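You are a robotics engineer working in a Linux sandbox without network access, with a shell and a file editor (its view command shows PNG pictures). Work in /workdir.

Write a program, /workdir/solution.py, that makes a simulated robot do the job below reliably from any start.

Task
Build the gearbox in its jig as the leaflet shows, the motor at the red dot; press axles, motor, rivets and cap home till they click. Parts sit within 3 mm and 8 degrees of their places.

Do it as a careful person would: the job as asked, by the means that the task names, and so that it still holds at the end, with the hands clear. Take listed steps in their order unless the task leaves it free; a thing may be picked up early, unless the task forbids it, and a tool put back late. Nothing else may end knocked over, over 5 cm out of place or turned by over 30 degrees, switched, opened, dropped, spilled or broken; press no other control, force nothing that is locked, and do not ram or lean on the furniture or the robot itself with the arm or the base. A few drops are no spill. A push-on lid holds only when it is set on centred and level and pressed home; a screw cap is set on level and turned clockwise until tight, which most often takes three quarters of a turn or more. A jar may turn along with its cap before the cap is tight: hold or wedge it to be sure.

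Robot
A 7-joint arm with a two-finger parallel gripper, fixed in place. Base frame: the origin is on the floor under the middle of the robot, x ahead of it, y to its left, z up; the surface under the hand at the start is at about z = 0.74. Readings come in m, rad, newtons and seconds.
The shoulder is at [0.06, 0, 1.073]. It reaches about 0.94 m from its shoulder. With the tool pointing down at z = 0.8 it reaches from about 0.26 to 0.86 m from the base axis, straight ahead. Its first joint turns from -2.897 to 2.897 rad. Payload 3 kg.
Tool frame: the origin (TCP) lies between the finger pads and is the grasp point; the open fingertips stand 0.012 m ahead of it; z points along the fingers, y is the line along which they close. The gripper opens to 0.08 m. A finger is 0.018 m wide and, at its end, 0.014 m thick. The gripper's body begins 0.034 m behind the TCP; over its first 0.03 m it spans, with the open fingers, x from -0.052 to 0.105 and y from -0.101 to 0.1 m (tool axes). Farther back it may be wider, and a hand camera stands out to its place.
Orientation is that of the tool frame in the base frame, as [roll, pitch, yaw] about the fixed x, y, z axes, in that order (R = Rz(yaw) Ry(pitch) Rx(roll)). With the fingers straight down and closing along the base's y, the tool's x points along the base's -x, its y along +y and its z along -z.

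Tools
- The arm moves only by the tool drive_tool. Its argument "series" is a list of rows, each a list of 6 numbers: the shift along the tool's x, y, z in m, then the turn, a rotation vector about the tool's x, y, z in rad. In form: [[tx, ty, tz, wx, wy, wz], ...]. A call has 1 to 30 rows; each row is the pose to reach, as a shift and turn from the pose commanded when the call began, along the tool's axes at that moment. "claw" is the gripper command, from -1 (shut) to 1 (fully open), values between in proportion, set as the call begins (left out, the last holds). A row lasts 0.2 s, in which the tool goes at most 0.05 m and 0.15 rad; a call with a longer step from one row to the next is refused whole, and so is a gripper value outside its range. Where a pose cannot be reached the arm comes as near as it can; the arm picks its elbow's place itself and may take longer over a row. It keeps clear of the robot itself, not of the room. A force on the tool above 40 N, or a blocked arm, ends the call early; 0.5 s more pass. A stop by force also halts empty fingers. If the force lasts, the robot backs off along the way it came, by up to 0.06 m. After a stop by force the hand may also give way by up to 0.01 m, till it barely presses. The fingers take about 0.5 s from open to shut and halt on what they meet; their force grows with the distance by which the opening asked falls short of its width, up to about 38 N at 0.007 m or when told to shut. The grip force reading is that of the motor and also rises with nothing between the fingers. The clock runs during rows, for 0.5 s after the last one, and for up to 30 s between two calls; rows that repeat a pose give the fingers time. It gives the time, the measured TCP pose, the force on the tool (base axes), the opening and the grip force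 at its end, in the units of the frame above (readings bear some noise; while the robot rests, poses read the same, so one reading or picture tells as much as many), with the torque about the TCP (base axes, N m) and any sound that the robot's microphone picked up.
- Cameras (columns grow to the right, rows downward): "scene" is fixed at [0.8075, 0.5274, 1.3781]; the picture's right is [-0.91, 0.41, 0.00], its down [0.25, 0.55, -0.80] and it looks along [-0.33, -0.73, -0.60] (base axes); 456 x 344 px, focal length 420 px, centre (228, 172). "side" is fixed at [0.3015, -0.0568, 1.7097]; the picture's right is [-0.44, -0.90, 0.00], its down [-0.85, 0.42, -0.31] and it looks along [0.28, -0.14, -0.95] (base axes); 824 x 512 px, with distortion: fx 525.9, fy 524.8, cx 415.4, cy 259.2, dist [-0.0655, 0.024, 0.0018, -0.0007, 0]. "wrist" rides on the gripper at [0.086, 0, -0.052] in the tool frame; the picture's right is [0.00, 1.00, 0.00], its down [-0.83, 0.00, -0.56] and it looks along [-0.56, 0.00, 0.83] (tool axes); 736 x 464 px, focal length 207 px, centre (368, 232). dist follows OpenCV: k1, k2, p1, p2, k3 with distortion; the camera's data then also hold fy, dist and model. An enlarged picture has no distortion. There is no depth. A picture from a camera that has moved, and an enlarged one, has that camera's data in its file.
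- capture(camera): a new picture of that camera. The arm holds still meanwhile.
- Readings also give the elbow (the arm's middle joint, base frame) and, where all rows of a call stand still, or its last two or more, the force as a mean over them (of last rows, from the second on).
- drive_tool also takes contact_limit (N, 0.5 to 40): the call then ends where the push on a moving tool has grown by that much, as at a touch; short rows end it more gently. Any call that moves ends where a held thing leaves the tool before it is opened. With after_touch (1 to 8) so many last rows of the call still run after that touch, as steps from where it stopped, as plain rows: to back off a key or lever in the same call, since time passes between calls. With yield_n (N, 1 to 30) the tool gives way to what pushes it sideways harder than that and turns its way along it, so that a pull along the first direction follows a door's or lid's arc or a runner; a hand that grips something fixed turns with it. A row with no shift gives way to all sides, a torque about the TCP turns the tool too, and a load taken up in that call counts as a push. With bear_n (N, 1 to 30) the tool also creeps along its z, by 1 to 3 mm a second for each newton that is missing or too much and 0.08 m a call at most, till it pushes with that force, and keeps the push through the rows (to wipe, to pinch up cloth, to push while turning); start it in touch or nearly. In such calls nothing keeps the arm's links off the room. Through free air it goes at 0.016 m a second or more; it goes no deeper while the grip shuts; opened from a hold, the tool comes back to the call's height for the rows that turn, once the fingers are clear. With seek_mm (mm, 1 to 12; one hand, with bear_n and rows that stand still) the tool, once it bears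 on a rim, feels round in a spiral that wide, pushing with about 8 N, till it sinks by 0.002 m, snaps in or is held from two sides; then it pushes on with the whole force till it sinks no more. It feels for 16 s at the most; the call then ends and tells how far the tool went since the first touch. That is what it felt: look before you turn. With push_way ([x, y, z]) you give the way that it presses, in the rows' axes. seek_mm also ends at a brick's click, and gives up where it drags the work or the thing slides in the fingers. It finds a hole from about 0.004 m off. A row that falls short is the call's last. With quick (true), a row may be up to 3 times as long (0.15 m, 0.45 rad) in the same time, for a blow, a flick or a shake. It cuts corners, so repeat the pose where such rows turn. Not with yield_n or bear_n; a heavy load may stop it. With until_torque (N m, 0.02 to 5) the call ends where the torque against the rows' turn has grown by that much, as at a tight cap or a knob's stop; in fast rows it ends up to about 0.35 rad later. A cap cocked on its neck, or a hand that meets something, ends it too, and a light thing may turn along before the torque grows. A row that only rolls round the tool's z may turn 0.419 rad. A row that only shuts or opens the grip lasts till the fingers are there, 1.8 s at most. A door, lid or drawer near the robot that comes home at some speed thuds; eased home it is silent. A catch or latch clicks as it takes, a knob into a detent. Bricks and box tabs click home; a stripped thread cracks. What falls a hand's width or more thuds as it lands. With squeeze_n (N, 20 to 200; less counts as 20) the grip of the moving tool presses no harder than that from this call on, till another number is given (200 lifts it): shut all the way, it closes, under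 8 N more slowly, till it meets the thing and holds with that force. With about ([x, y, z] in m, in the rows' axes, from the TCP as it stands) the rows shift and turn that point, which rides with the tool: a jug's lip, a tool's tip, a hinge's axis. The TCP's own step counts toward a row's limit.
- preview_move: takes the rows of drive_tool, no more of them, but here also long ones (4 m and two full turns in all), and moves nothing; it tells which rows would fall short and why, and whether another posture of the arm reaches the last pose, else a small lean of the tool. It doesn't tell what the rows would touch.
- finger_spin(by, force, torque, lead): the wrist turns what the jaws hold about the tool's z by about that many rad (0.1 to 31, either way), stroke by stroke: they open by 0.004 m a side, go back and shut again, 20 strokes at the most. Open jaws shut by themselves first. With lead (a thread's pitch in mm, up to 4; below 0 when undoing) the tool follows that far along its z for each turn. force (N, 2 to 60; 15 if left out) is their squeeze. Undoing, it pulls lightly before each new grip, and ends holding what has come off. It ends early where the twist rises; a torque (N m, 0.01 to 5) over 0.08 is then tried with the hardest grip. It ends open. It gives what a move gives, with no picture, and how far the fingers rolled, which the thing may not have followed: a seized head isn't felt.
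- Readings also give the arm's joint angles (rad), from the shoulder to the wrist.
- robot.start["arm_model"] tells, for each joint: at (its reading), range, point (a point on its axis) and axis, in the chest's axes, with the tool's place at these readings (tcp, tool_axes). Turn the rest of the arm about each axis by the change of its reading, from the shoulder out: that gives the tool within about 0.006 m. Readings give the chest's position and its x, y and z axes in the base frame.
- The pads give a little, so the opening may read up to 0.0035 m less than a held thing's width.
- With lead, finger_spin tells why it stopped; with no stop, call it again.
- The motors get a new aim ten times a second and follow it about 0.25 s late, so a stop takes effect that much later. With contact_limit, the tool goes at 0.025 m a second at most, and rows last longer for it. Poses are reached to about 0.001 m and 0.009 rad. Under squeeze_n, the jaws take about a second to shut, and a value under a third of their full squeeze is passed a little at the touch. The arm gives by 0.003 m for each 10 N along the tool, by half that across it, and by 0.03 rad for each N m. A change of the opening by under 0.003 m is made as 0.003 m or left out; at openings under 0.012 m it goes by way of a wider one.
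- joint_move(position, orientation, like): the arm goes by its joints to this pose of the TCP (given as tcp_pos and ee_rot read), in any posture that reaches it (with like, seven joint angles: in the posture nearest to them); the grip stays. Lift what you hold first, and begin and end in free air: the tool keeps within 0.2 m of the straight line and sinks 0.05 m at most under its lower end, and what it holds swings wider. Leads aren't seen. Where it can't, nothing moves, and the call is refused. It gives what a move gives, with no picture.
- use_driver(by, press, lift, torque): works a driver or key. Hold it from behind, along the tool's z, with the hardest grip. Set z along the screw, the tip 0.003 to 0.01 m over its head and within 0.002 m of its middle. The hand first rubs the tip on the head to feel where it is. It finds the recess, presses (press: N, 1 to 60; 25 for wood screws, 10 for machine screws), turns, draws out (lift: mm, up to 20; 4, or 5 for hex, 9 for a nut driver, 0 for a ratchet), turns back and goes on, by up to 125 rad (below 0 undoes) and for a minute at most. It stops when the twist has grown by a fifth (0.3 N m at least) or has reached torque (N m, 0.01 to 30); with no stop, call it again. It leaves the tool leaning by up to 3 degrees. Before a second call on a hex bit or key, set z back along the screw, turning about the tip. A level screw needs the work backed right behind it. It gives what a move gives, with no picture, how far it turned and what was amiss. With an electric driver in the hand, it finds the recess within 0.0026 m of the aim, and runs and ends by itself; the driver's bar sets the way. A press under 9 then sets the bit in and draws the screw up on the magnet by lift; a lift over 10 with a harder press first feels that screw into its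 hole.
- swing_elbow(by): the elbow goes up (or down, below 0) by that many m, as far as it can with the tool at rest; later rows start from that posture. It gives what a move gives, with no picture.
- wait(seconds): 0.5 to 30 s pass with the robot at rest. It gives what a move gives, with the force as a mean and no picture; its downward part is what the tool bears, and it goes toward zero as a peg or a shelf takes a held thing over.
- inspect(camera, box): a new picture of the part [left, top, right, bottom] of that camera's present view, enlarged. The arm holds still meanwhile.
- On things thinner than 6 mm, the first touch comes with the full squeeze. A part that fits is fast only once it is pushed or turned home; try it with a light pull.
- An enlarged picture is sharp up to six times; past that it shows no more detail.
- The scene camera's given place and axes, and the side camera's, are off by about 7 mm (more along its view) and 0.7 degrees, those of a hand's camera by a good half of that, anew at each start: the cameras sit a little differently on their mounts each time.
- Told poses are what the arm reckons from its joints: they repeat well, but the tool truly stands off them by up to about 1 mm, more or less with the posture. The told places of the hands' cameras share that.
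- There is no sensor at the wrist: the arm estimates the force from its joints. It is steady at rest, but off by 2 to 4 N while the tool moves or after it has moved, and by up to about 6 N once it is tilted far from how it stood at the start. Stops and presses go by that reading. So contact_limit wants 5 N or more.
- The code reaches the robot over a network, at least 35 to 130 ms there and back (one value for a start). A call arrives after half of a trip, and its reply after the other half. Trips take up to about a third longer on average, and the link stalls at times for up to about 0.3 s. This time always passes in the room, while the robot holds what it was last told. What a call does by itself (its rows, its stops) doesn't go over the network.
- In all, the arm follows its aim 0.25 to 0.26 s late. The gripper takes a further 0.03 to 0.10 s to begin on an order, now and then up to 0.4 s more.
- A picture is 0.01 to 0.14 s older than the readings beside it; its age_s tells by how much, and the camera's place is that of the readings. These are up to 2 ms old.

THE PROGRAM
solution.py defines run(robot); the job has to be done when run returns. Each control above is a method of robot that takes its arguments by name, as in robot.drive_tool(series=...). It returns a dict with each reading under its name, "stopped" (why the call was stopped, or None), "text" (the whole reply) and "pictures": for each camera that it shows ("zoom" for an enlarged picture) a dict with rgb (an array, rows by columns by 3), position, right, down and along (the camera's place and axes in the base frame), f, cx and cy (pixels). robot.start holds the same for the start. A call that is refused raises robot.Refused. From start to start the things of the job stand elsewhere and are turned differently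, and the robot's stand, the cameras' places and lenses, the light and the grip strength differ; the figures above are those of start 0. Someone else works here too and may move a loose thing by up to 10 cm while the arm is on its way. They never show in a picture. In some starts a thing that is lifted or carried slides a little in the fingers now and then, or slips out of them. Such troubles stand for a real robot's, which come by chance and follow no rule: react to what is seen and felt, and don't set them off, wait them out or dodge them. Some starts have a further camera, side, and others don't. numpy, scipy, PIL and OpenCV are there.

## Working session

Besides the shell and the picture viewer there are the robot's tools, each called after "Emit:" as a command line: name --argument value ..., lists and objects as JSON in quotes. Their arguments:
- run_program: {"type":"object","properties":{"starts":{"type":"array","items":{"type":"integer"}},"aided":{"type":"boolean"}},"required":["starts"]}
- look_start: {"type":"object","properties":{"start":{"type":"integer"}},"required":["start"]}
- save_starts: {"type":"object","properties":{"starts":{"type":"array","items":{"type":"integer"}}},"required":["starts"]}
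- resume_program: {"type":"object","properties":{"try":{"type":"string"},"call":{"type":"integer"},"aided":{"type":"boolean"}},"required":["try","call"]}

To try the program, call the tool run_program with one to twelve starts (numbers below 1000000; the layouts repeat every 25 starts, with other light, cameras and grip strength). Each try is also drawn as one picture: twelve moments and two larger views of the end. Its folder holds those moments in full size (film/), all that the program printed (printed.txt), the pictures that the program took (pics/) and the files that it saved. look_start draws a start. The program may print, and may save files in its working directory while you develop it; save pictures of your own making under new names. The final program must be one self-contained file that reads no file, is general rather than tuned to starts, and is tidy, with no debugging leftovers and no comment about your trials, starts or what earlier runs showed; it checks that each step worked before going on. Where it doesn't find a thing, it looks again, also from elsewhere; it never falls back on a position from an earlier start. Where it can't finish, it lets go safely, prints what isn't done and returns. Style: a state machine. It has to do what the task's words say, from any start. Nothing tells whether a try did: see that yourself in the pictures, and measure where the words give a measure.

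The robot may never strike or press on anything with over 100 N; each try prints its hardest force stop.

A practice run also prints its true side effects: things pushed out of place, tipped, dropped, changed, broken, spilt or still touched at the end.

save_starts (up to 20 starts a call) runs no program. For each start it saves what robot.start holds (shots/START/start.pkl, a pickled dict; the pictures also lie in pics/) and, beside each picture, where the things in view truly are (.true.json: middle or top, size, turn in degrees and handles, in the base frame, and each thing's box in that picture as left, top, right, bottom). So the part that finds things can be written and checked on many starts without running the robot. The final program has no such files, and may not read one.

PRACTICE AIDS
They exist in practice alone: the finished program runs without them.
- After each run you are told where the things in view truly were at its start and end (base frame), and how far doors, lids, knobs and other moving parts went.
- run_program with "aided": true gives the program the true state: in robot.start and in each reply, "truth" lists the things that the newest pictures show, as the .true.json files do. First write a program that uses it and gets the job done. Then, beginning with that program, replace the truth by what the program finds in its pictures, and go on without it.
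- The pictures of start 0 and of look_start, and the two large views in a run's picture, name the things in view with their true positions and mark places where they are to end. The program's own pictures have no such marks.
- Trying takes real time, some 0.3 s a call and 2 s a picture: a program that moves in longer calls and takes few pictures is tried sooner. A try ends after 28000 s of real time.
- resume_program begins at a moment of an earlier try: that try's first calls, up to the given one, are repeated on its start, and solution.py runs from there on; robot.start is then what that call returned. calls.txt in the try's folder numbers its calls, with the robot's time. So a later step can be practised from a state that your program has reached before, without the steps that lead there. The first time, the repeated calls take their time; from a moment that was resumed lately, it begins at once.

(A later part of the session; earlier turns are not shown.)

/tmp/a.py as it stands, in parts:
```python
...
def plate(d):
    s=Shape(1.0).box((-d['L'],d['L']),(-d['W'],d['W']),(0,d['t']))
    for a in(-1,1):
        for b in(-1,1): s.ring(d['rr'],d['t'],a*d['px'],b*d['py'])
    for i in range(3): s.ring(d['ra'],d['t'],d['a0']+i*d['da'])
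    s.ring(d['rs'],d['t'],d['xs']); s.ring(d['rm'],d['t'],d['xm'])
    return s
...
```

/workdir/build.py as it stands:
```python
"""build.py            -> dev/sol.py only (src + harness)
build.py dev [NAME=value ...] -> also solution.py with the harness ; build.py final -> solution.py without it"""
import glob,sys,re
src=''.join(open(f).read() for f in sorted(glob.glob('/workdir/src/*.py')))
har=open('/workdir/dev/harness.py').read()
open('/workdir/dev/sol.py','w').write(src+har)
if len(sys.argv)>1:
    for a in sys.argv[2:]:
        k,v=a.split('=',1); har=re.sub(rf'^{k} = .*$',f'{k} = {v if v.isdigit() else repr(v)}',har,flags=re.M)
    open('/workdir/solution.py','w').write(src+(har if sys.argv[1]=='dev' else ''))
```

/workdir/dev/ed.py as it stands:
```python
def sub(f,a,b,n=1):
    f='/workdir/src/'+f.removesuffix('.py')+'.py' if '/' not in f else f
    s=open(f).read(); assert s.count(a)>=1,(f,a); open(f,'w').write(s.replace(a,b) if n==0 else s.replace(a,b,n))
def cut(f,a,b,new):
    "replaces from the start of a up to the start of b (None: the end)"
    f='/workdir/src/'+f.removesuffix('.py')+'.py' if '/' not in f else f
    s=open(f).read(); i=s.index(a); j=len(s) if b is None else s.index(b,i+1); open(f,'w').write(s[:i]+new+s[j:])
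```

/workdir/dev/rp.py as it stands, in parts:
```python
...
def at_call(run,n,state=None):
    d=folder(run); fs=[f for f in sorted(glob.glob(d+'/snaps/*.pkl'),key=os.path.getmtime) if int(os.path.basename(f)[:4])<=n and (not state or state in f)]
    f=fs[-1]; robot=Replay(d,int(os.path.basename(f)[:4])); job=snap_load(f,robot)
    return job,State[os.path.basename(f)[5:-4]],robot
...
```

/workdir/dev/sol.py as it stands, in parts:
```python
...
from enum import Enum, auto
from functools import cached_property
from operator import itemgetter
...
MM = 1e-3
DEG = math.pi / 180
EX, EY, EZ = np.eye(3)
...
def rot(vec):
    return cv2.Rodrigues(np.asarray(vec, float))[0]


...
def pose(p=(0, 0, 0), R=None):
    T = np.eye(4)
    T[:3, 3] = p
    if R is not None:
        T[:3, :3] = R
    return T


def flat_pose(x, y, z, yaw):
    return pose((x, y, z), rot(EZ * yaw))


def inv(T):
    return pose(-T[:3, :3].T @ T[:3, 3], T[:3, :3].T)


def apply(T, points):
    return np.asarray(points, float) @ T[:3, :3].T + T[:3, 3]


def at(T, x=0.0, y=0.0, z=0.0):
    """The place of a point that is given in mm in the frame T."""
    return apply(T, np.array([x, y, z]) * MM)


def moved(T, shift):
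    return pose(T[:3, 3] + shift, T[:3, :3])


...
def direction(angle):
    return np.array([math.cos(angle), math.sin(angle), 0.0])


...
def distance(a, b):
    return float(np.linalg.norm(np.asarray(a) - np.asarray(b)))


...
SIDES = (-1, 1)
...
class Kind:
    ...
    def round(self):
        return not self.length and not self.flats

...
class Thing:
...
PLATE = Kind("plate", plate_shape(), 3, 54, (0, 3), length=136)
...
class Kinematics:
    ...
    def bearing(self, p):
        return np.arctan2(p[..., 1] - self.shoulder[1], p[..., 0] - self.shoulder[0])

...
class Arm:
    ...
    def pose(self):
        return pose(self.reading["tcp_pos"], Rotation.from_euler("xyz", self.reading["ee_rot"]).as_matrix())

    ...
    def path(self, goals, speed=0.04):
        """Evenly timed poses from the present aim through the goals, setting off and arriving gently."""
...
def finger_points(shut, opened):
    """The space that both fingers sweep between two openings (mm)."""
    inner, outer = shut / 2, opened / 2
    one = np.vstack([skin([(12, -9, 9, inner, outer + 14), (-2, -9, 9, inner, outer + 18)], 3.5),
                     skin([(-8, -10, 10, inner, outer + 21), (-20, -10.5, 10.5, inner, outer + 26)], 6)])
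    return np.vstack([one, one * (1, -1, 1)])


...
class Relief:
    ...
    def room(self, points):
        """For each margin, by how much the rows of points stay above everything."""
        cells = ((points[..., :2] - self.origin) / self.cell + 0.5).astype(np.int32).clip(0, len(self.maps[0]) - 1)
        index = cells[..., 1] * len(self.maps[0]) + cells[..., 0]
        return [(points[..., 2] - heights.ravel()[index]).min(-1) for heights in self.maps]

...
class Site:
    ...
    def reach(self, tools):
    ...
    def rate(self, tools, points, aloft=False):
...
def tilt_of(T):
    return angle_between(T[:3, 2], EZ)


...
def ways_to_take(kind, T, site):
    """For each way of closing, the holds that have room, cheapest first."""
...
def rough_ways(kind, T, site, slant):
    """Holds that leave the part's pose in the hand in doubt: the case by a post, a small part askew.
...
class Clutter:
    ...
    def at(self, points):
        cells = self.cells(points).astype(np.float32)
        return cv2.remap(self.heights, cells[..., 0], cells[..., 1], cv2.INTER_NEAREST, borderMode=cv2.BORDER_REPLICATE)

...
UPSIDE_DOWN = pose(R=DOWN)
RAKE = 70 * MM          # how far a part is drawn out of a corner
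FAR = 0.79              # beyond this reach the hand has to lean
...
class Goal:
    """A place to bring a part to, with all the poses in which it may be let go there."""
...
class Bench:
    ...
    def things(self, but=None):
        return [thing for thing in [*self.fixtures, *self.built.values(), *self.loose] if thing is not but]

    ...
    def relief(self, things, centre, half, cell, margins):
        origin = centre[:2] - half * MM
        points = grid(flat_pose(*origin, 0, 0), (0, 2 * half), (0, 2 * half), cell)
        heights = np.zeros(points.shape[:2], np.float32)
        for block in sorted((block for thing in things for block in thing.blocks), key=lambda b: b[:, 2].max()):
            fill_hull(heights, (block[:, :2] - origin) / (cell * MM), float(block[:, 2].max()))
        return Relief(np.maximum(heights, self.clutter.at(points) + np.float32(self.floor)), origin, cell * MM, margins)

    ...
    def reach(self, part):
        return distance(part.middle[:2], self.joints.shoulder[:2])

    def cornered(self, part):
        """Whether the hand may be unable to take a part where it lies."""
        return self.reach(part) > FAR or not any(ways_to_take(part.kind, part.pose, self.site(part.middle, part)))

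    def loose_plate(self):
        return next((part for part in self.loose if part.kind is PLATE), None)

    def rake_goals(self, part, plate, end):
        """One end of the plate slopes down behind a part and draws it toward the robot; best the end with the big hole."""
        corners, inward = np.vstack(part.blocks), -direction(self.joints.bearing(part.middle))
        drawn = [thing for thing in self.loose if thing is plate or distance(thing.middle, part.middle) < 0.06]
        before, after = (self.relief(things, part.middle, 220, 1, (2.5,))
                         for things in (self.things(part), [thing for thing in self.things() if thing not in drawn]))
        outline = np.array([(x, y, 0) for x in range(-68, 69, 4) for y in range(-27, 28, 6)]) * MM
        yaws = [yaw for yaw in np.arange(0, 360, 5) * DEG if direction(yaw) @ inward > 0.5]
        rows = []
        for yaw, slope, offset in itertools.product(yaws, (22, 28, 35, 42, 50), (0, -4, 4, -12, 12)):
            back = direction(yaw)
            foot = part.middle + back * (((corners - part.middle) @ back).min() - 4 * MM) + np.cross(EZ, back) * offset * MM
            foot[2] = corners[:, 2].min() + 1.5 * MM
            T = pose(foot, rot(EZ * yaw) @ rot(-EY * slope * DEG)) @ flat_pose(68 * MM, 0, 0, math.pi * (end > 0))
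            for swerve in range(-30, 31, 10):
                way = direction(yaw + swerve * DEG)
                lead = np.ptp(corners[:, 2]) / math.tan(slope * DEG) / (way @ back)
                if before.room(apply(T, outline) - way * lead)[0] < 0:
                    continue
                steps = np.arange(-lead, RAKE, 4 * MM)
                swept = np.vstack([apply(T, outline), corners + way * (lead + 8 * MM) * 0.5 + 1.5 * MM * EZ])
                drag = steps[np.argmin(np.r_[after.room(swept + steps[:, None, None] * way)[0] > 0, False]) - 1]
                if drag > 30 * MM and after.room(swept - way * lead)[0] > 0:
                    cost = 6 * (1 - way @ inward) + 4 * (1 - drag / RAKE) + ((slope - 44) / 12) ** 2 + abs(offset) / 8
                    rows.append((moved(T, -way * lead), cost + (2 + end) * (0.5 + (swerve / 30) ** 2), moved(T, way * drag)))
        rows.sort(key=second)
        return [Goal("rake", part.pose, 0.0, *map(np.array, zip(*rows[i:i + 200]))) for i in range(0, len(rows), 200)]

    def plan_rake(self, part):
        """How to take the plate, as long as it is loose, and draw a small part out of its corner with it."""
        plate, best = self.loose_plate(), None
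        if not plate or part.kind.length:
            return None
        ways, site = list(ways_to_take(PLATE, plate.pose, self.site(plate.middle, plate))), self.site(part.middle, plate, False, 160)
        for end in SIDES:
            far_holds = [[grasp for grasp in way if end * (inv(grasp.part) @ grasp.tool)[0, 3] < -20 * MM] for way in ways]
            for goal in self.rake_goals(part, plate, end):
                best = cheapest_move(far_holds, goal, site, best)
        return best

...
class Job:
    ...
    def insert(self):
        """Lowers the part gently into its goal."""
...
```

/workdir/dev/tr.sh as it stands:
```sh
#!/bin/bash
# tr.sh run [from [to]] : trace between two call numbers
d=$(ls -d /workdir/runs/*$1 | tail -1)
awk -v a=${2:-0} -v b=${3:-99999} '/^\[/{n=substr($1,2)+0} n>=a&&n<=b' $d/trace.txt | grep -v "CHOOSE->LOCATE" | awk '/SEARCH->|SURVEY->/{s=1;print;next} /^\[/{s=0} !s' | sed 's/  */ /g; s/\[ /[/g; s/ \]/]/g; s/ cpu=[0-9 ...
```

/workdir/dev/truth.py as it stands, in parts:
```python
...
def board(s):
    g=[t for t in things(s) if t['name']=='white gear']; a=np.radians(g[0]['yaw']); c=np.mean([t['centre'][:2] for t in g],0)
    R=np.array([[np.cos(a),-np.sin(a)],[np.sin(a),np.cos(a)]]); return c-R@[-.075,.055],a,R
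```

```bash
cd /workdir/dev; W=170 ./tr.sh 034_start23 340 420 | grep "^\[" | head -30; cat > t77.py <<'EOF'
from t50 import *
np.set_printoptions(legacy='1.25',precision=1,suppress=True,linewidth=200)
job,st,robot=at_call('034_start23',396,'PLAN'); b=job.bench; p=job.part; B=b.board.pose
print('reach',b.reach(p),'tilt',tilt_of(p.pose)/DEG,apply(inv(B),p.middle)/MM,(inv(B)@p.pose)[:3,2])
for o in b.loose: print(o.kind.name,np.round(apply(inv(B),o.middle)/MM),end='; ')
ys=np.arange(170,50,-8); xs=np.arange(100,290,8)
print('\n    ',' '.join(f'{x:3d}' for x in xs))
for y in ys: print(f'{y:4d}',' '.join(f'{int(v/MM):3d}' for v in b.clutter.at(apply(B,np.array([[(x,y,0) for x in xs]])*MM))[0]))
for end in SIDES: print(end,[len(g.poses) for g in b.rake_goals(p,b.loose_plate(),end)])
print('graspable map')
import copy
for y in range(140,30,-12):
    row=''
    for x in range(140,245,12):
        q=Thing(p.kind,moved(p.pose,at(B,x,y)*(1,1,0)-p.middle*(1,1,0))); keep=p.pose; p.pose=q.pose
        site=b.site(p.middle,p); w=[g for g in ways_to_take(p.kind,p.pose,site) if g]; r=[g for s in (0,8,-8,15,-15) for g in rough_ways(p.kind,p.pose,site,s) if g] if not w else []
        row+=' # ' if w else ' r ' if r else ' . '; p.pose=keep
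    print(y,row,f'{distance(at(B,188,y)[:2],b.joints.shoulder[:2]):.3f}')
EOF
timeout 550 python t77.py
```

```text
[340] CHECK->CHOOSE yellow sleeve b=[-280.92 -100.34 35.46] t0 seat[0. 0. 0.] t=601
[342] LOCATE->PLAN blue sleeve b=[190.4 35.84 4.57] t0 t=610
[346] PLAN->PICK blue sleeve b=[190.4 35.84 4.57] t0 goal=seat cost=0.4 w=9.6 rough=False tilt 4->4 lift=5.0 mid=[0.93 -0. 9.36] t=610
[346] PICK->CARRY blue sleeve b=[190.4 35.84 4.57] t0 gap=8.5 t=620
[352] CARRY->ALIGN blue sleeve b=[190.4 35.84 4.57] t0 t=626
[353] ALIGN->CARRY blue sleeve b=[-257.62 -102.84 61.07] t34 seat[2.6 23.59 34.34] t=626
[355] CARRY->ALIGN blue sleeve b=[-257.62 -102.84 61.07] t34 seat[2.6 23.59 34.34] t=638
[357] ALIGN->CARRY blue sleeve b=[-255.48 -102.05 61.02] t34 seat[2.25 23.54 34.46] t=638
[359] CARRY->ALIGN blue sleeve b=[-255.48 -102.05 61.02] t34 seat[2.25 23.54 34.46] t=648
[361] ALIGN->INSERT blue sleeve b=[-256.08 -101.38 59.72] t0 seat[1.35 22.24 0.17] t=650
[364] INSERT->RELEASE blue sleeve b=[-256.08 -101.38 59.72] t0 seat[1.35 22.24 0.17] t=652
[365] RELEASE->CHECK blue sleeve b=[-256.75 -101.64 42.19] t0 seat[1.32 4.72 0.15] t=655
[367] CHECK->CHOOSE blue sleeve b=[-256.92 -100.33 37.48] t0 seat[0. 0. 0.] t=655
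[369] LOCATE->PLAN cap b=[179.11 140.67 5.08] t0 t=666
[373] PLAN->PICK plate b=[42.27 -190.48 11.19] t0 goal=rake cost=8.2 w=54.0 rough=False tilt 45->3 lift=47.0 mid=[30.41 0. 43.22] t=666
[373] PICK->CARRY plate b=[42.27 -190.48 11.19] t0 gap=53.0 t=699
[379] CARRY->ALIGN plate b=[42.27 -190.48 11.19] t0 t=704
[380] ALIGN->INSERT plate b=[162.81 117.36 84.62] t42 t=707
[383] INSERT->RAKE plate b=[162.81 117.36 84.62] t42 t=708
[384] RAKE->CARRY plate b=[162.81 117.36 84.62] t42 t=716
[387] CARRY->INSERT plate b=[162.81 117.36 84.62] t42 t=721
[388] INSERT->RELEASE plate b=[162.81 117.36 84.62] t42 t=724
[389] RELEASE->LOCATE cap b=[168.26 110.88 5.07] t0 t=726
[391] LOCATE->PLAN cap b=[162.41 99.54 4.66] t0 t=738
[396] PLAN->CHOOSE cap b=[162.41 99.54 4.66] t0 t=738
[396] LOCATE->PLAN cap b=[162.39 99.52 4.64] t0 t=767
[400] PLAN->CHOOSE cap b=[162.39 99.52 4.64] t0 t=767
[400] LOCATE->PLAN cap b=[162.65 99.49 4.59] t0 t=796
[404] PLAN->CHOOSE cap b=[162.65 99.49 4.59] t0 t=796
[404] LOCATE->PLAN plate b=[42.65 -189.89 10.63] t0 t=829
```

```bash
cd /workdir/dev; sed -i 's/for s in (0,8,-8,15,-15)/for s in ()/; s/range(140,30,-12)/range(128,30,-16)/; s/range(140,245,12)/range(146,245,16)/' t77.py; timeout 300 python -u t77.py; W=200 ./tr.sh 034_start23 352 365
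```

```text
reach 0.8137763523796715 tilt 0.0001715745184909451 [162.4  99.5   4.7] [-0. -0.  1.]
plate [  42. -191.   11.]; roller [-285.  -12.    7.]; cap [162. 100.   5.]; rivet [29. 70.  6.]; rivet [-36. -83.  11.]; rivet [178. -17.   6.]; rivet [-19. -20.  11.]; 
     100 108 116 124 132 140 148 156 164 172 180 188 196 204 212 220 228 236 244 252 260 268 276 284
 170 109 116 116 116 109  94  19   0   0   0   0   0   0   0   0   0   0   0   0   0 400 400 400 400
 162  94 101 101 101  94  79   0   0   0   0   0   0   0   0   0   0   0   0   0   0 400 400 400 400
 154  79  86  86  86  79  64   0   0   0   0   0   0   0   0   0   0   0   0   0   0 400 400 400 400
 146  64  71  71  71  64  49   0   0   0   0   0   0   0   0   0   0   0   0   0   0 400 400 400 400
 138  49  56  56  56  49  34   0   0   0   0   0   0   0   0   0   0   0   0   0   0 400 400 400 400
 130  34  41  41  41  34  19   0   0   0   0   0   0   0   0   0   0   0   0   0   0 400 400 400 400
 122  19  26  26  26  19   0   0   0   0   0   0   0   0   0   0   0   0   0   0   0 400 400 400 400
 114   0  11  11  11   0   0   0   0   0   0   0   0   0   0   0   0   0   0   0   0 400 400 400 400
 106   0   0   0   0   0   0   0   0   0   0   0   0   0   0   0   0   0   0   0   0 400 400 400 400
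  98   0   0   0   0   0   0   0   0   0   0   0   0   0   0   0   0   0   0   0   0 400 400 400 400
  90   0   0   0   0   0   0   0   0   0   0   0   0   0   0   0   0   0   0   0   0 400 400 400 400
  82   0   0   0   0   0   0   0   0   0   0   0   0   0   0   0   0   0   0   0   0 400 400 400 400
  74   0   0   0   0   0   0   0   0   0   0   0   0   0   0   0   0   0   0   0   0 400 400 400 400
  66   0   0   0   0   0   0   0   0   0   0   0   0   0   0   0   0   0   0   0   0 400 400 400 400
  58   0   0   0   0   0   0   0   0   0   0   0   0   0   0   0   0   0   0   0   0 400 400 400 400
-1 [15]
1 [15]
graspable map
128  .  .  .  .  .  .  .  0.850
112  .  .  .  .  .  .  .  0.835
96  #  .  .  .  .  .  .  0.820
80  .  .  .  .  .  .  .  0.805
64  .  .  #  #  #  .  .  0.790
48  .  #  #  #  #  #  .  0.776
32  .  #  #  #  #  #  .  0.761
[352] CARRY->ALIGN blue sleeve b=[190.4 35.84 4.57] t0 t=626
[353] ALIGN->CARRY blue sleeve b=[-257.62 -102.84 61.07] t34 seat[2.6 23.59 34.34] t=626
 register met=0.69 d=[0.45 0.28 -0.16] r=-0.02
 hand 0.45 0.52 0.55 0.55 0.53 0.66 0.59 0.53 0.61 0.52 0.59 0.57 0.52 0.69 0.55 0.54 0.69 0.62 0.62 0.58 0.51 0.72 0.62 0.40 0.70 0.62 0.63 0.57 0.50 0.79 0.83 0.42 0.70 0.62 0.69 0.57 0.48 0.47 0.63
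[355] CARRY->ALIGN blue sleeve b=[-257.62 -102.84 61.07] t34 seat[2.6 23.59 34.34] t=638
[357] ALIGN->CARRY blue sleeve b=[-255.48 -102.05 61.02] t34 seat[2.25 23.54 34.46] t=638
 register met=0.64 d=[0.94 0.34 -0.62] r=0.13
 hand 0.47 0.71 0.75 0.29 0.67 0.71 0.74 0.20 0.63 0.68 0.58 0.43 0.65 0.64 0.72 0.19 0.64 0.70 0.51 0.45 0.62 0.73 0.68 0.37 0.66 0.72 0.56 0.45 0.59 0.74 0.63 0.37 0.38 0.90 0.54 0.46 0.44 0.47 0.48
[359] CARRY->ALIGN blue sleeve b=[-255.48 -102.05 61.02] t34 seat[2.25 23.54 34.46] t=648
[361] ALIGN->INSERT blue sleeve b=[-256.08 -101.38 59.72] t0 seat[1.35 22.24 0.17] t=650
 register met=0.69 d=[0.28 -0.39 -0.17] r=-0.01
 hand 0.95 0.95 0.66 0.66 0.64 0.48 0.41 0.95 d=[0.11 0.07 -0.05] r=[-0.29 0.01 0.02]
[364] INSERT->RELEASE blue sleeve b=[-256.08 -101.38 59.72] t0 seat[1.35 22.24 0.17] t=652
[365] RELEASE->CHECK blue sleeve b=[-256.75 -101.64 42.19] t0 seat[1.32 4.72 0.15] t=655
```

```bash
cd /workdir/dev; cat > t78.py <<'EOF'
from t50 import *
np.set_printoptions(legacy='1.25',precision=0,suppress=True,linewidth=200)
for run,n in (('034_start23',373),('034_start23',396)):
  job,st,robot=at_call(run,n,'PLAN'); b=job.bench; part=job.raked or job.part; B=b.board.pose; plate=b.loose_plate(); print(part.kind.name)
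  ways=list(ways_to_take(PLATE, plate.pose, b.site(plate.middle, plate)))
  corners = np.vstack(part.blocks); drawn=[plate,part]
  before, after = (b.relief(things, part.middle, 220, 1, (2,)) for things in (b.things(part), [t for t in b.things() if t not in drawn]))
  outline = np.array([(x, y, 0) for x in range(-68, 69, 4) for y in range(-27, 28, 6)]) * MM
  site=b.site(part.middle,plate,False,160); end=1
  H=np.array([inv(x.part)@x.tool for way in ways for x in way if end*(inv(x.part)@x.tool)[0,3]<-20*MM])[::2]
  for yaw, slope, off in itertools.product(range(-150, -80, 10), (28, 42), (0,-12,12,-20,20)):
    back=B[:3,:3]@direction(yaw*DEG); side=np.cross(EZ,back)
    foot = part.middle + back * (((corners - part.middle) @ back).min() - 4 * MM)+side*off*MM
    foot[2] = corners[:, 2].min() + 1.5 * MM
    T = pose(foot, rot(EZ * math.atan2(back[1],back[0])) @ rot(-EY * slope * DEG)) @ flat_pose(68 * MM, 0, 0, math.pi * (end > 0))
    res=[]
    for swerve in range(-40,51,10):
        way=rot(EZ*swerve*DEG)@back
        lead = np.ptp(corners[:, 2]) / math.tan(slope * DEG) / (way @ back)
        T0=moved(T,-way*lead)
        if before.room(apply(T0,outline))[0]<=0: continue
        ts=np.arange(-lead,0.1,4*MM)
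        ok=after.room(apply(T,outline)+ts[:,None,None]*way)[0]>0
        ok&=(after.room(corners+1.5*MM*EZ+(ts[:,None,None]+8*MM)*way)[0]>0)|(ts<0)
        d=ts[np.argmin(ok)-1] if not ok.all() else 0.1
        if not ok[0] or d<12*MM: continue
        c0=site.rate(T0@H,finger_points(54,58))
        while d>12*MM and np.isfinite(c0).any():
            c=c0+site.rate(moved(T,way*d)@H,finger_points(54,58))
            if np.isfinite(c).any(): res.append(f"{swerve}:{np.round(apply(inv(B),part.middle+way*d)[:2]/MM)}{c.min():.1f}"); break
            d-=0.015
    if res: print(yaw,slope,off,*res)
EOF
timeout 550 python -u t78.py
```

```text
cap
-140 28 20 -10:[163. 131.]1.0 0:[155. 121.]1.0 10:[146. 102.]1.2 20:[158. 104.]1.5
-140 42 12 0:[168. 132.]1.1
-140 42 20 -30:[163. 138.]0.5 -20:[163. 135.]0.5 -10:[160. 130.]0.5 0:[153. 119.]0.9 10:[147. 102.]0.9 20:[156. 101.]0.9 30:[164.  99.]1.1 40:[166.  67.]1.1
-130 28 12 -10:[168. 131.]0.5 0:[157. 114.]0.5 10:[158. 104.]0.9 20:[165. 101.]0.9
-130 28 20 -40:[165. 138.]0.9 -30:[160. 134.]0.5 -20:[160. 130.]0.5 -10:[152. 118.]0.5 0:[146. 102.]0.5 10:[158. 104.]0.5 20:[165. 101.]0.5 30:[167.  69.]0.5 40:[179.  41.]0.9
-130 42 12 -30:[167. 136.]0.5 -20:[168. 134.]0.5 -10:[162. 127.]0.5 0:[152. 108.]0.5 10:[158. 104.]0.5 20:[165. 102.]0.5 30:[167.  69.]0.5 40:[179.  41.]0.5
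-130 42 20 -40:[160. 137.]0.9 -30:[160. 134.]0.9 -20:[161. 130.]0.6 -10:[153. 119.]0.6 0:[147. 102.]0.5 10:[158. 104.]0.5 20:[165. 102.]0.5 30:[167.  69.]0.5 40:[179.  41.]0.5 50:[196.  42.]1.0
-120 28 12 -40:[166. 136.]1.5 -30:[165. 132.]1.4 -20:[162. 127.]1.2 -10:[157. 114.]1.0 0:[158. 103.]0.9 10:[164. 100.]0.9 20:[168.  76.]0.7 30:[179.  41.]0.5
-120 28 20 -20:[153. 119.]1.5 -10:[146. 102.]1.4 0:[158. 103.]1.4 10:[164. 100.]1.1 20:[166.  68.]1.0 30:[179.  41.]1.0 40:[194.  57.]1.6
-120 42 0 10:[165. 101.]0.6
-120 42 12 20:[167.  72.]1.0 30:[179.  41.]1.3
-110 28 0 0:[164. 100.]1.4 10:[168.  79.]1.4
cap
-150 28 12 -30:[150. 100.]0.4 -20:[149.  97.]0.4
-150 28 20 -40:[145. 103.]0.4 -30:[146. 100.]0.4 -20:[149.  97.]0.4
-150 42 12 -40:[148. 102.]0.4 -30:[146. 100.]0.4 -20:[145.  97.]0.4
-150 42 20 -40:[148. 102.]0.4 -30:[142. 100.]0.4 -20:[145.  97.]0.4
-140 28 12 -40:[149. 100.]0.5 -30:[146.  97.]0.5
-140 28 20 -40:[141. 100.]0.5 -30:[146.  97.]0.5
-140 42 12 -40:[147. 100.]0.4 -30:[146.  97.]0.4
-140 42 20 -40:[135. 100.]0.4 -30:[142.  96.]0.4
-130 28 12 -40:[145.  96.]0.5
-130 28 20 -40:[141.  96.]0.5 50:[179.   7.]0.5
-130 42 12 -40:[148.  97.]0.5 50:[180.   1.]0.5
-130 42 20 -40:[140.  96.]0.5 50:[180.   1.]0.5
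-120 28 20 40:[179.   7.]0.8 50:[191.  20.]1.4
-120 42 12 40:[179.   6.]0.9 50:[181.  48.]1.0
-120 42 20 40:[176.  21.]1.0 50:[176.  62.]1.0
-110 28 12 30:[166.  79.]1.0
-110 28 20 30:[169.  60.]2.2
```

```bash
cd /workdir/dev; cat > t79.py <<'EOF'
from t50 import *
job,st,robot=at_call('034_start23',396,'PLAN'); b=job.bench; p=job.part; B=b.board.pose; keep=p.pose; m=p.middle
for x,y in ((168,79),(166,70),(164,60),(170,100),(175,110),(180,90),(147,102),(152,110)):
    p.pose=moved(keep,(at(B,x,y)-m)*(1,1,0)); t=time.time()
    site=b.site(p.middle,p); w=[g for g in ways_to_take(p.kind,p.pose,site) if g]; t1=time.time()-t
    r=[(s,sum(map(len,rough_ways(p.kind,p.pose,site,s)))) for s in (8,15,20)]
    print(x,y,sum(map(len,w)),r,f'{t1:.1f} {time.time()-t:.1f}')
EOF
timeout 550 python -u t79.py
```

```text
168 79 28 [(8, 0), (15, 0), (20, 0)] 0.9 11.7
166 70 25 [(8, 0), (15, 0), (20, 0)] 0.7 11.8
164 60 7 [(8, 0), (15, 0), (20, 0)] 0.7 11.4
170 100 0 [(8, 0), (15, 0), (20, 0)] 0.7 11.5
175 110 0 [(8, 0), (15, 0), (20, 0)] 0.5 12.1
180 90 0 [(8, 0), (15, 0), (20, 0)] 0.7 12.5
147 102 0 [(8, 0), (15, 0), (20, 0)] 0.7 12.5
152 110 0 [(8, 0), (15, 0), (20, 0)] 0.6 12.9
```

```bash
cd /workdir/dev; python - <<'EOF'
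import sys; sys.path.insert(0,'/workdir/dev')
from ed import *
cut('i_bench','    def cornered(self, part):','    def loose_plate','''    def can_take(self, part, shift=np.zeros(3)):
        """Whether the hand has room to take a part squarely where it lies, or some way from there."""
        return any(ways_to_take(part.kind, moved(part.pose, shift), self.site(part.middle + shift, part)))

    def cornered(self, part):
        return self.reach(part) > FAR or not self.can_take(part)

''')
cut('i_bench','    def rake_goals(','    def plan_rake','''    def rake_goals(self, part, plate, end):
        """One end of the plate slopes down behind a part and draws it toward the robot, best to where it can be taken.

        In the big hole the part follows the plate; at a plain edge it mostly goes the way that the edge faces.
        """
        corners, inward = np.vstack(part.blocks), -direction(self.joints.bearing(part.middle))
        drawn = [thing for thing in self.loose if thing is plate or distance(thing.middle, part.middle) < 0.06]
        before, after = (self.relief(things, part.middle, 220, 1, (2,))
                         for things in (self.things(part), [thing for thing in self.things() if thing not in drawn]))
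        outline = np.array([(x, y, 0) for x in range(-68, 69, 4) for y in range(-27, 28, 6)]) * MM
        yaws = [yaw for yaw in np.arange(0, 360, 5) * DEG if direction(yaw) @ inward > 0.5]
        freed = cache(lambda *cell: self.can_take(part, np.array(cell) * 8 * MM))
        rows = []
        for yaw, slope, offset in itertools.product(yaws, (22, 28, 35, 42, 50), (0, -4, 4, -12, 12)):
            back, caught = direction(yaw), end < 0 and abs(offset) < 5
            foot = part.middle + back * (((corners - part.middle) @ back).min() - 4 * MM) + np.cross(EZ, back) * offset * MM
            foot[2] = corners[:, 2].min() + 1.5 * MM
            T = pose(foot, rot(EZ * yaw) @ rot(-EY * slope * DEG)) @ flat_pose(68 * MM, 0, 0, math.pi * (end > 0))
            for swerve in np.arange(-30, 31, 10) * DEG:
                way, course = direction(yaw + swerve), direction(yaw + swerve * (1 if caught else 0.3))
                lead = np.ptp(corners[:, 2]) / math.tan(slope * DEG) / (way @ back)
                if before.room(apply(T, outline) - way * lead)[0] < 0:
                    continue
                steps = np.arange(-lead, RAKE, 4 * MM)[:, None, None]
                free = np.minimum(after.room(apply(T, outline) + steps * way)[0],
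                                  after.room(corners + 1.5 * MM * EZ + (steps + lead / 2).clip(0) * course)[0]) > 0
                drag = steps[np.argmin(np.r_[free, False]) - 1].item()
                if drag > 20 * MM and free[0]:
                    cost = 6 * (1 - course @ inward) + 4 * (1 - drag / RAKE) + ((slope - 40) / 15) ** 2 + abs(offset) / 8
                    cost += (1 if caught else 3) * (0.5 + (swerve / 0.5) ** 2) + 6 * (not freed(*np.round(course * drag / (8 * MM))))
                    rows.append((moved(T, -way * lead), cost, moved(T, way * drag)))
        rows.sort(key=second)
        return [Goal("rake", part.pose, 0.0, *map(np.array, zip(*rows[i:i + 200]))) for i in range(0, len(rows), 200)]

''')
sub('a_head','from functools import cached_property','from functools import cache, cached_property')
sub('i_bench','RAKE = 70 * MM ','RAKE = 80 * MM ')
EOF
python ../build.py; grep -h "goal=rake" ../runs/03[1-4]*/trace.txt -H | cut -c9-100; cat > t80.py <<'EOF'
from t50 import *
np.set_printoptions(legacy='1.25',precision=0,suppress=True,linewidth=200)
for a in sys.argv[1:]:
    run,n=a.split(':'); job,st,robot=at_call(run,int(n),'PLAN'); b=job.bench; p=job.raked or job.part; B=b.board.pose; t=time.time()
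    m=b.plan_rake(p)
    if not m: print(a,None); continue
    S=inv(B)@m.spot; E=inv(B)@m.end; d=(E-S)[:3,3]; H=inv(m.part)@m.tool; end=1 if H[0,3]<0 else -1
    back=-end*S[:3,0]; foot=at(S,68*end)
    print(a,p.kind.name,apply(inv(B),p.middle)/MM,f'cost {m.cost:.1f} end {end} yaw {math.atan2(back[1],back[0])/DEG:.0f} slope {math.asin(back[2])/DEG:.0f} way {math.atan2(d[1],d[0])/DEG:.0f} len {np.linalg.norm(d)/MM:.0f} foot',foot/MM,'to',(foot+d)/MM,f'{time.time()-t:.0f}s')
EOF
python -u t80.py 034_start23:373
```

```text
031_start19/trace.txt:[358] PLAN->PICK plate b=[  63.69 -277.53   10.79] t0 goal=rake cost=9
031_start19/trace.txt:[394] PLAN->PICK plate b=[  63.92 -276.88   11.59] t0 goal=rake cost=6
033_start18/trace.txt:[342] PLAN->PICK plate b=[ 132.65 -179.51   11.04] t0 goal=rake cost=8
033_start7/trace.txt:[304] PLAN->PICK plate b=[ 100.88 -224.58   11.33] t0 goal=rake cost=10
034_start23/trace.txt:[373] PLAN->PICK plate b=[  42.27 -190.48   11.19] t0 goal=rake cost=8
034_start23:373 cap [179. 141.   5.] cost 8.4 end 1 yaw -120 slope 42 way -110 len 56 foot [188. 160.   2.] to [169. 107.   2.] 97s
```

```bash
cd /workdir/dev; python - <<'EOF'
import sys; sys.path.insert(0,'/workdir/dev')
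from ed import *
cut('i_bench','    def can_take(','    def loose_plate','''    def holds_on(self, part, shift=np.zeros(3)):
        """In how many ways the hand has room to take a part squarely where it lies, or some way from there."""
        return sum(map(len, ways_to_take(part.kind, moved(part.pose, shift), self.site(part.middle + shift, part))))

    def cornered(self, part):
        return self.reach(part) > FAR or not self.holds_on(part)

''')
sub('i_bench','freed = cache(lambda *cell: self.can_take(part, np.array(cell) * 8 * MM))','stuck = cache(lambda *cell: 7 / (1 + self.holds_on(part, np.array(cell) * 8 * MM) / 15))')
sub('i_bench','6 * (not freed(*np.round(course * drag / (8 * MM))))','stuck(*np.round(course * drag / (8 * MM)))')
EOF
python ../build.py; cat > t81.py <<'EOF'
from t50 import *
np.set_printoptions(legacy='1.25',precision=0,suppress=True,linewidth=200)
job,st,robot=at_call('034_start23',373,'PLAN'); b=job.bench; p=job.raked or job.part; B=b.board.pose; plate=b.loose_plate()
ways=list(ways_to_take(PLATE, plate.pose, b.site(plate.middle, plate))); site=b.site(p.middle,plate,False,160)
for end in SIDES:
    t=time.time(); gs=b.rake_goals(p,plate,end); print(end,sum(len(g.poses) for g in gs),time.time()-t)
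    H=np.array([inv(x.part)@x.tool for way in ways for x in way if end*(inv(x.part)@x.tool)[0,3]<-20*MM]); n=0
    for g in gs:
        for T,c,E in zip(g.poses,g.costs,g.ends):
            S=inv(B)@T; d=(inv(B)@E-S)[:3,3]; back=-end*S[:3,0]; foot=at(S,68*end)
            if (foot+d)[1]>0.1: continue
            r0=site.rate(T@H,finger_points(54,58)); r1=site.rate(E@H,finger_points(54,58))
            if n<14: print(f' {c:.1f} yaw {math.atan2(back[1],back[0])/DEG:.0f} slope {math.asin(back[2])/DEG:.0f} way {math.atan2(d[1],d[0])/DEG:.0f}',foot[:2]/MM,(foot+d)[:2]/MM,r0.min().round(1),r1.min().round(1),(r0+r1).min().round(1))
            n+=1
    print(n)
EOF
python -u t81.py
```

```text
-1 907 41.307966232299805
 1.9 yaw -95 slope 42 way -85 [179. 162.] [187.  74.] inf inf inf
 1.9 yaw -95 slope 35 way -85 [179. 165.] [187.  73.] inf inf inf
 2.2 yaw -80 slope 42 way -80 [175. 161.] [191.  75.] inf inf inf
 2.2 yaw -100 slope 42 way -90 [185. 161.] [185.  73.] inf inf inf
 2.2 yaw -80 slope 35 way -80 [175. 164.] [191.  73.] inf inf inf
 2.2 yaw -85 slope 42 way -85 [181. 162.] [189.  74.] inf inf inf
 2.2 yaw -100 slope 35 way -90 [185. 164.] [185.  72.] inf inf inf
 2.2 yaw -105 slope 42 way -85 [181. 162.] [189.  74.] inf inf inf
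 2.3 yaw -85 slope 35 way -85 [181. 165.] [189.  73.] inf inf inf
 2.3 yaw -70 slope 42 way -80 [174. 161.] [189.  74.] inf inf inf
 2.3 yaw -105 slope 35 way -85 [181. 165.] [189.  73.] inf inf inf
 2.3 yaw -70 slope 35 way -80 [173. 164.] [189.  73.] inf inf inf
 2.4 yaw -95 slope 42 way -85 [183. 161.] [191.  74.] inf inf inf
 2.4 yaw -75 slope 42 way -85 [179. 162.] [187.  75.] inf inf inf
473
1 907 35.90090346336365
 2.9 yaw -95 slope 42 way -85 [179. 162.] [187.  74.] inf inf inf
 2.9 yaw -95 slope 35 way -85 [179. 165.] [187.  73.] inf inf inf
 3.2 yaw -80 slope 42 way -80 [175. 161.] [191.  75.] inf inf inf
 3.2 yaw -80 slope 35 way -80 [175. 164.] [191.  73.] inf inf inf
 3.2 yaw -85 slope 42 way -85 [181. 162.] [189.  74.] inf inf inf
 3.2 yaw -85 slope 42 way -75 [176. 161.] [198.  76.] inf inf inf
 3.3 yaw -85 slope 35 way -85 [181. 165.] [189.  73.] inf inf inf
 3.4 yaw -95 slope 42 way -85 [183. 161.] [191.  74.] inf inf inf
 3.4 yaw -95 slope 50 way -85 [179. 159.] [187.  76.] inf inf inf
 3.4 yaw -95 slope 35 way -85 [183. 164.] [191.  73.] inf inf inf
 3.5 yaw -90 slope 42 way -80 [181. 162.] [197.  75.] inf inf inf
 3.5 yaw -90 slope 35 way -80 [181. 165.] [197.  74.] inf inf inf
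 3.6 yaw -90 slope 50 way -80 [178. 159.] [192.  76.] inf inf inf
 3.7 yaw -80 slope 42 way -80 [179. 162.] [195.  75.] inf inf inf
481
```

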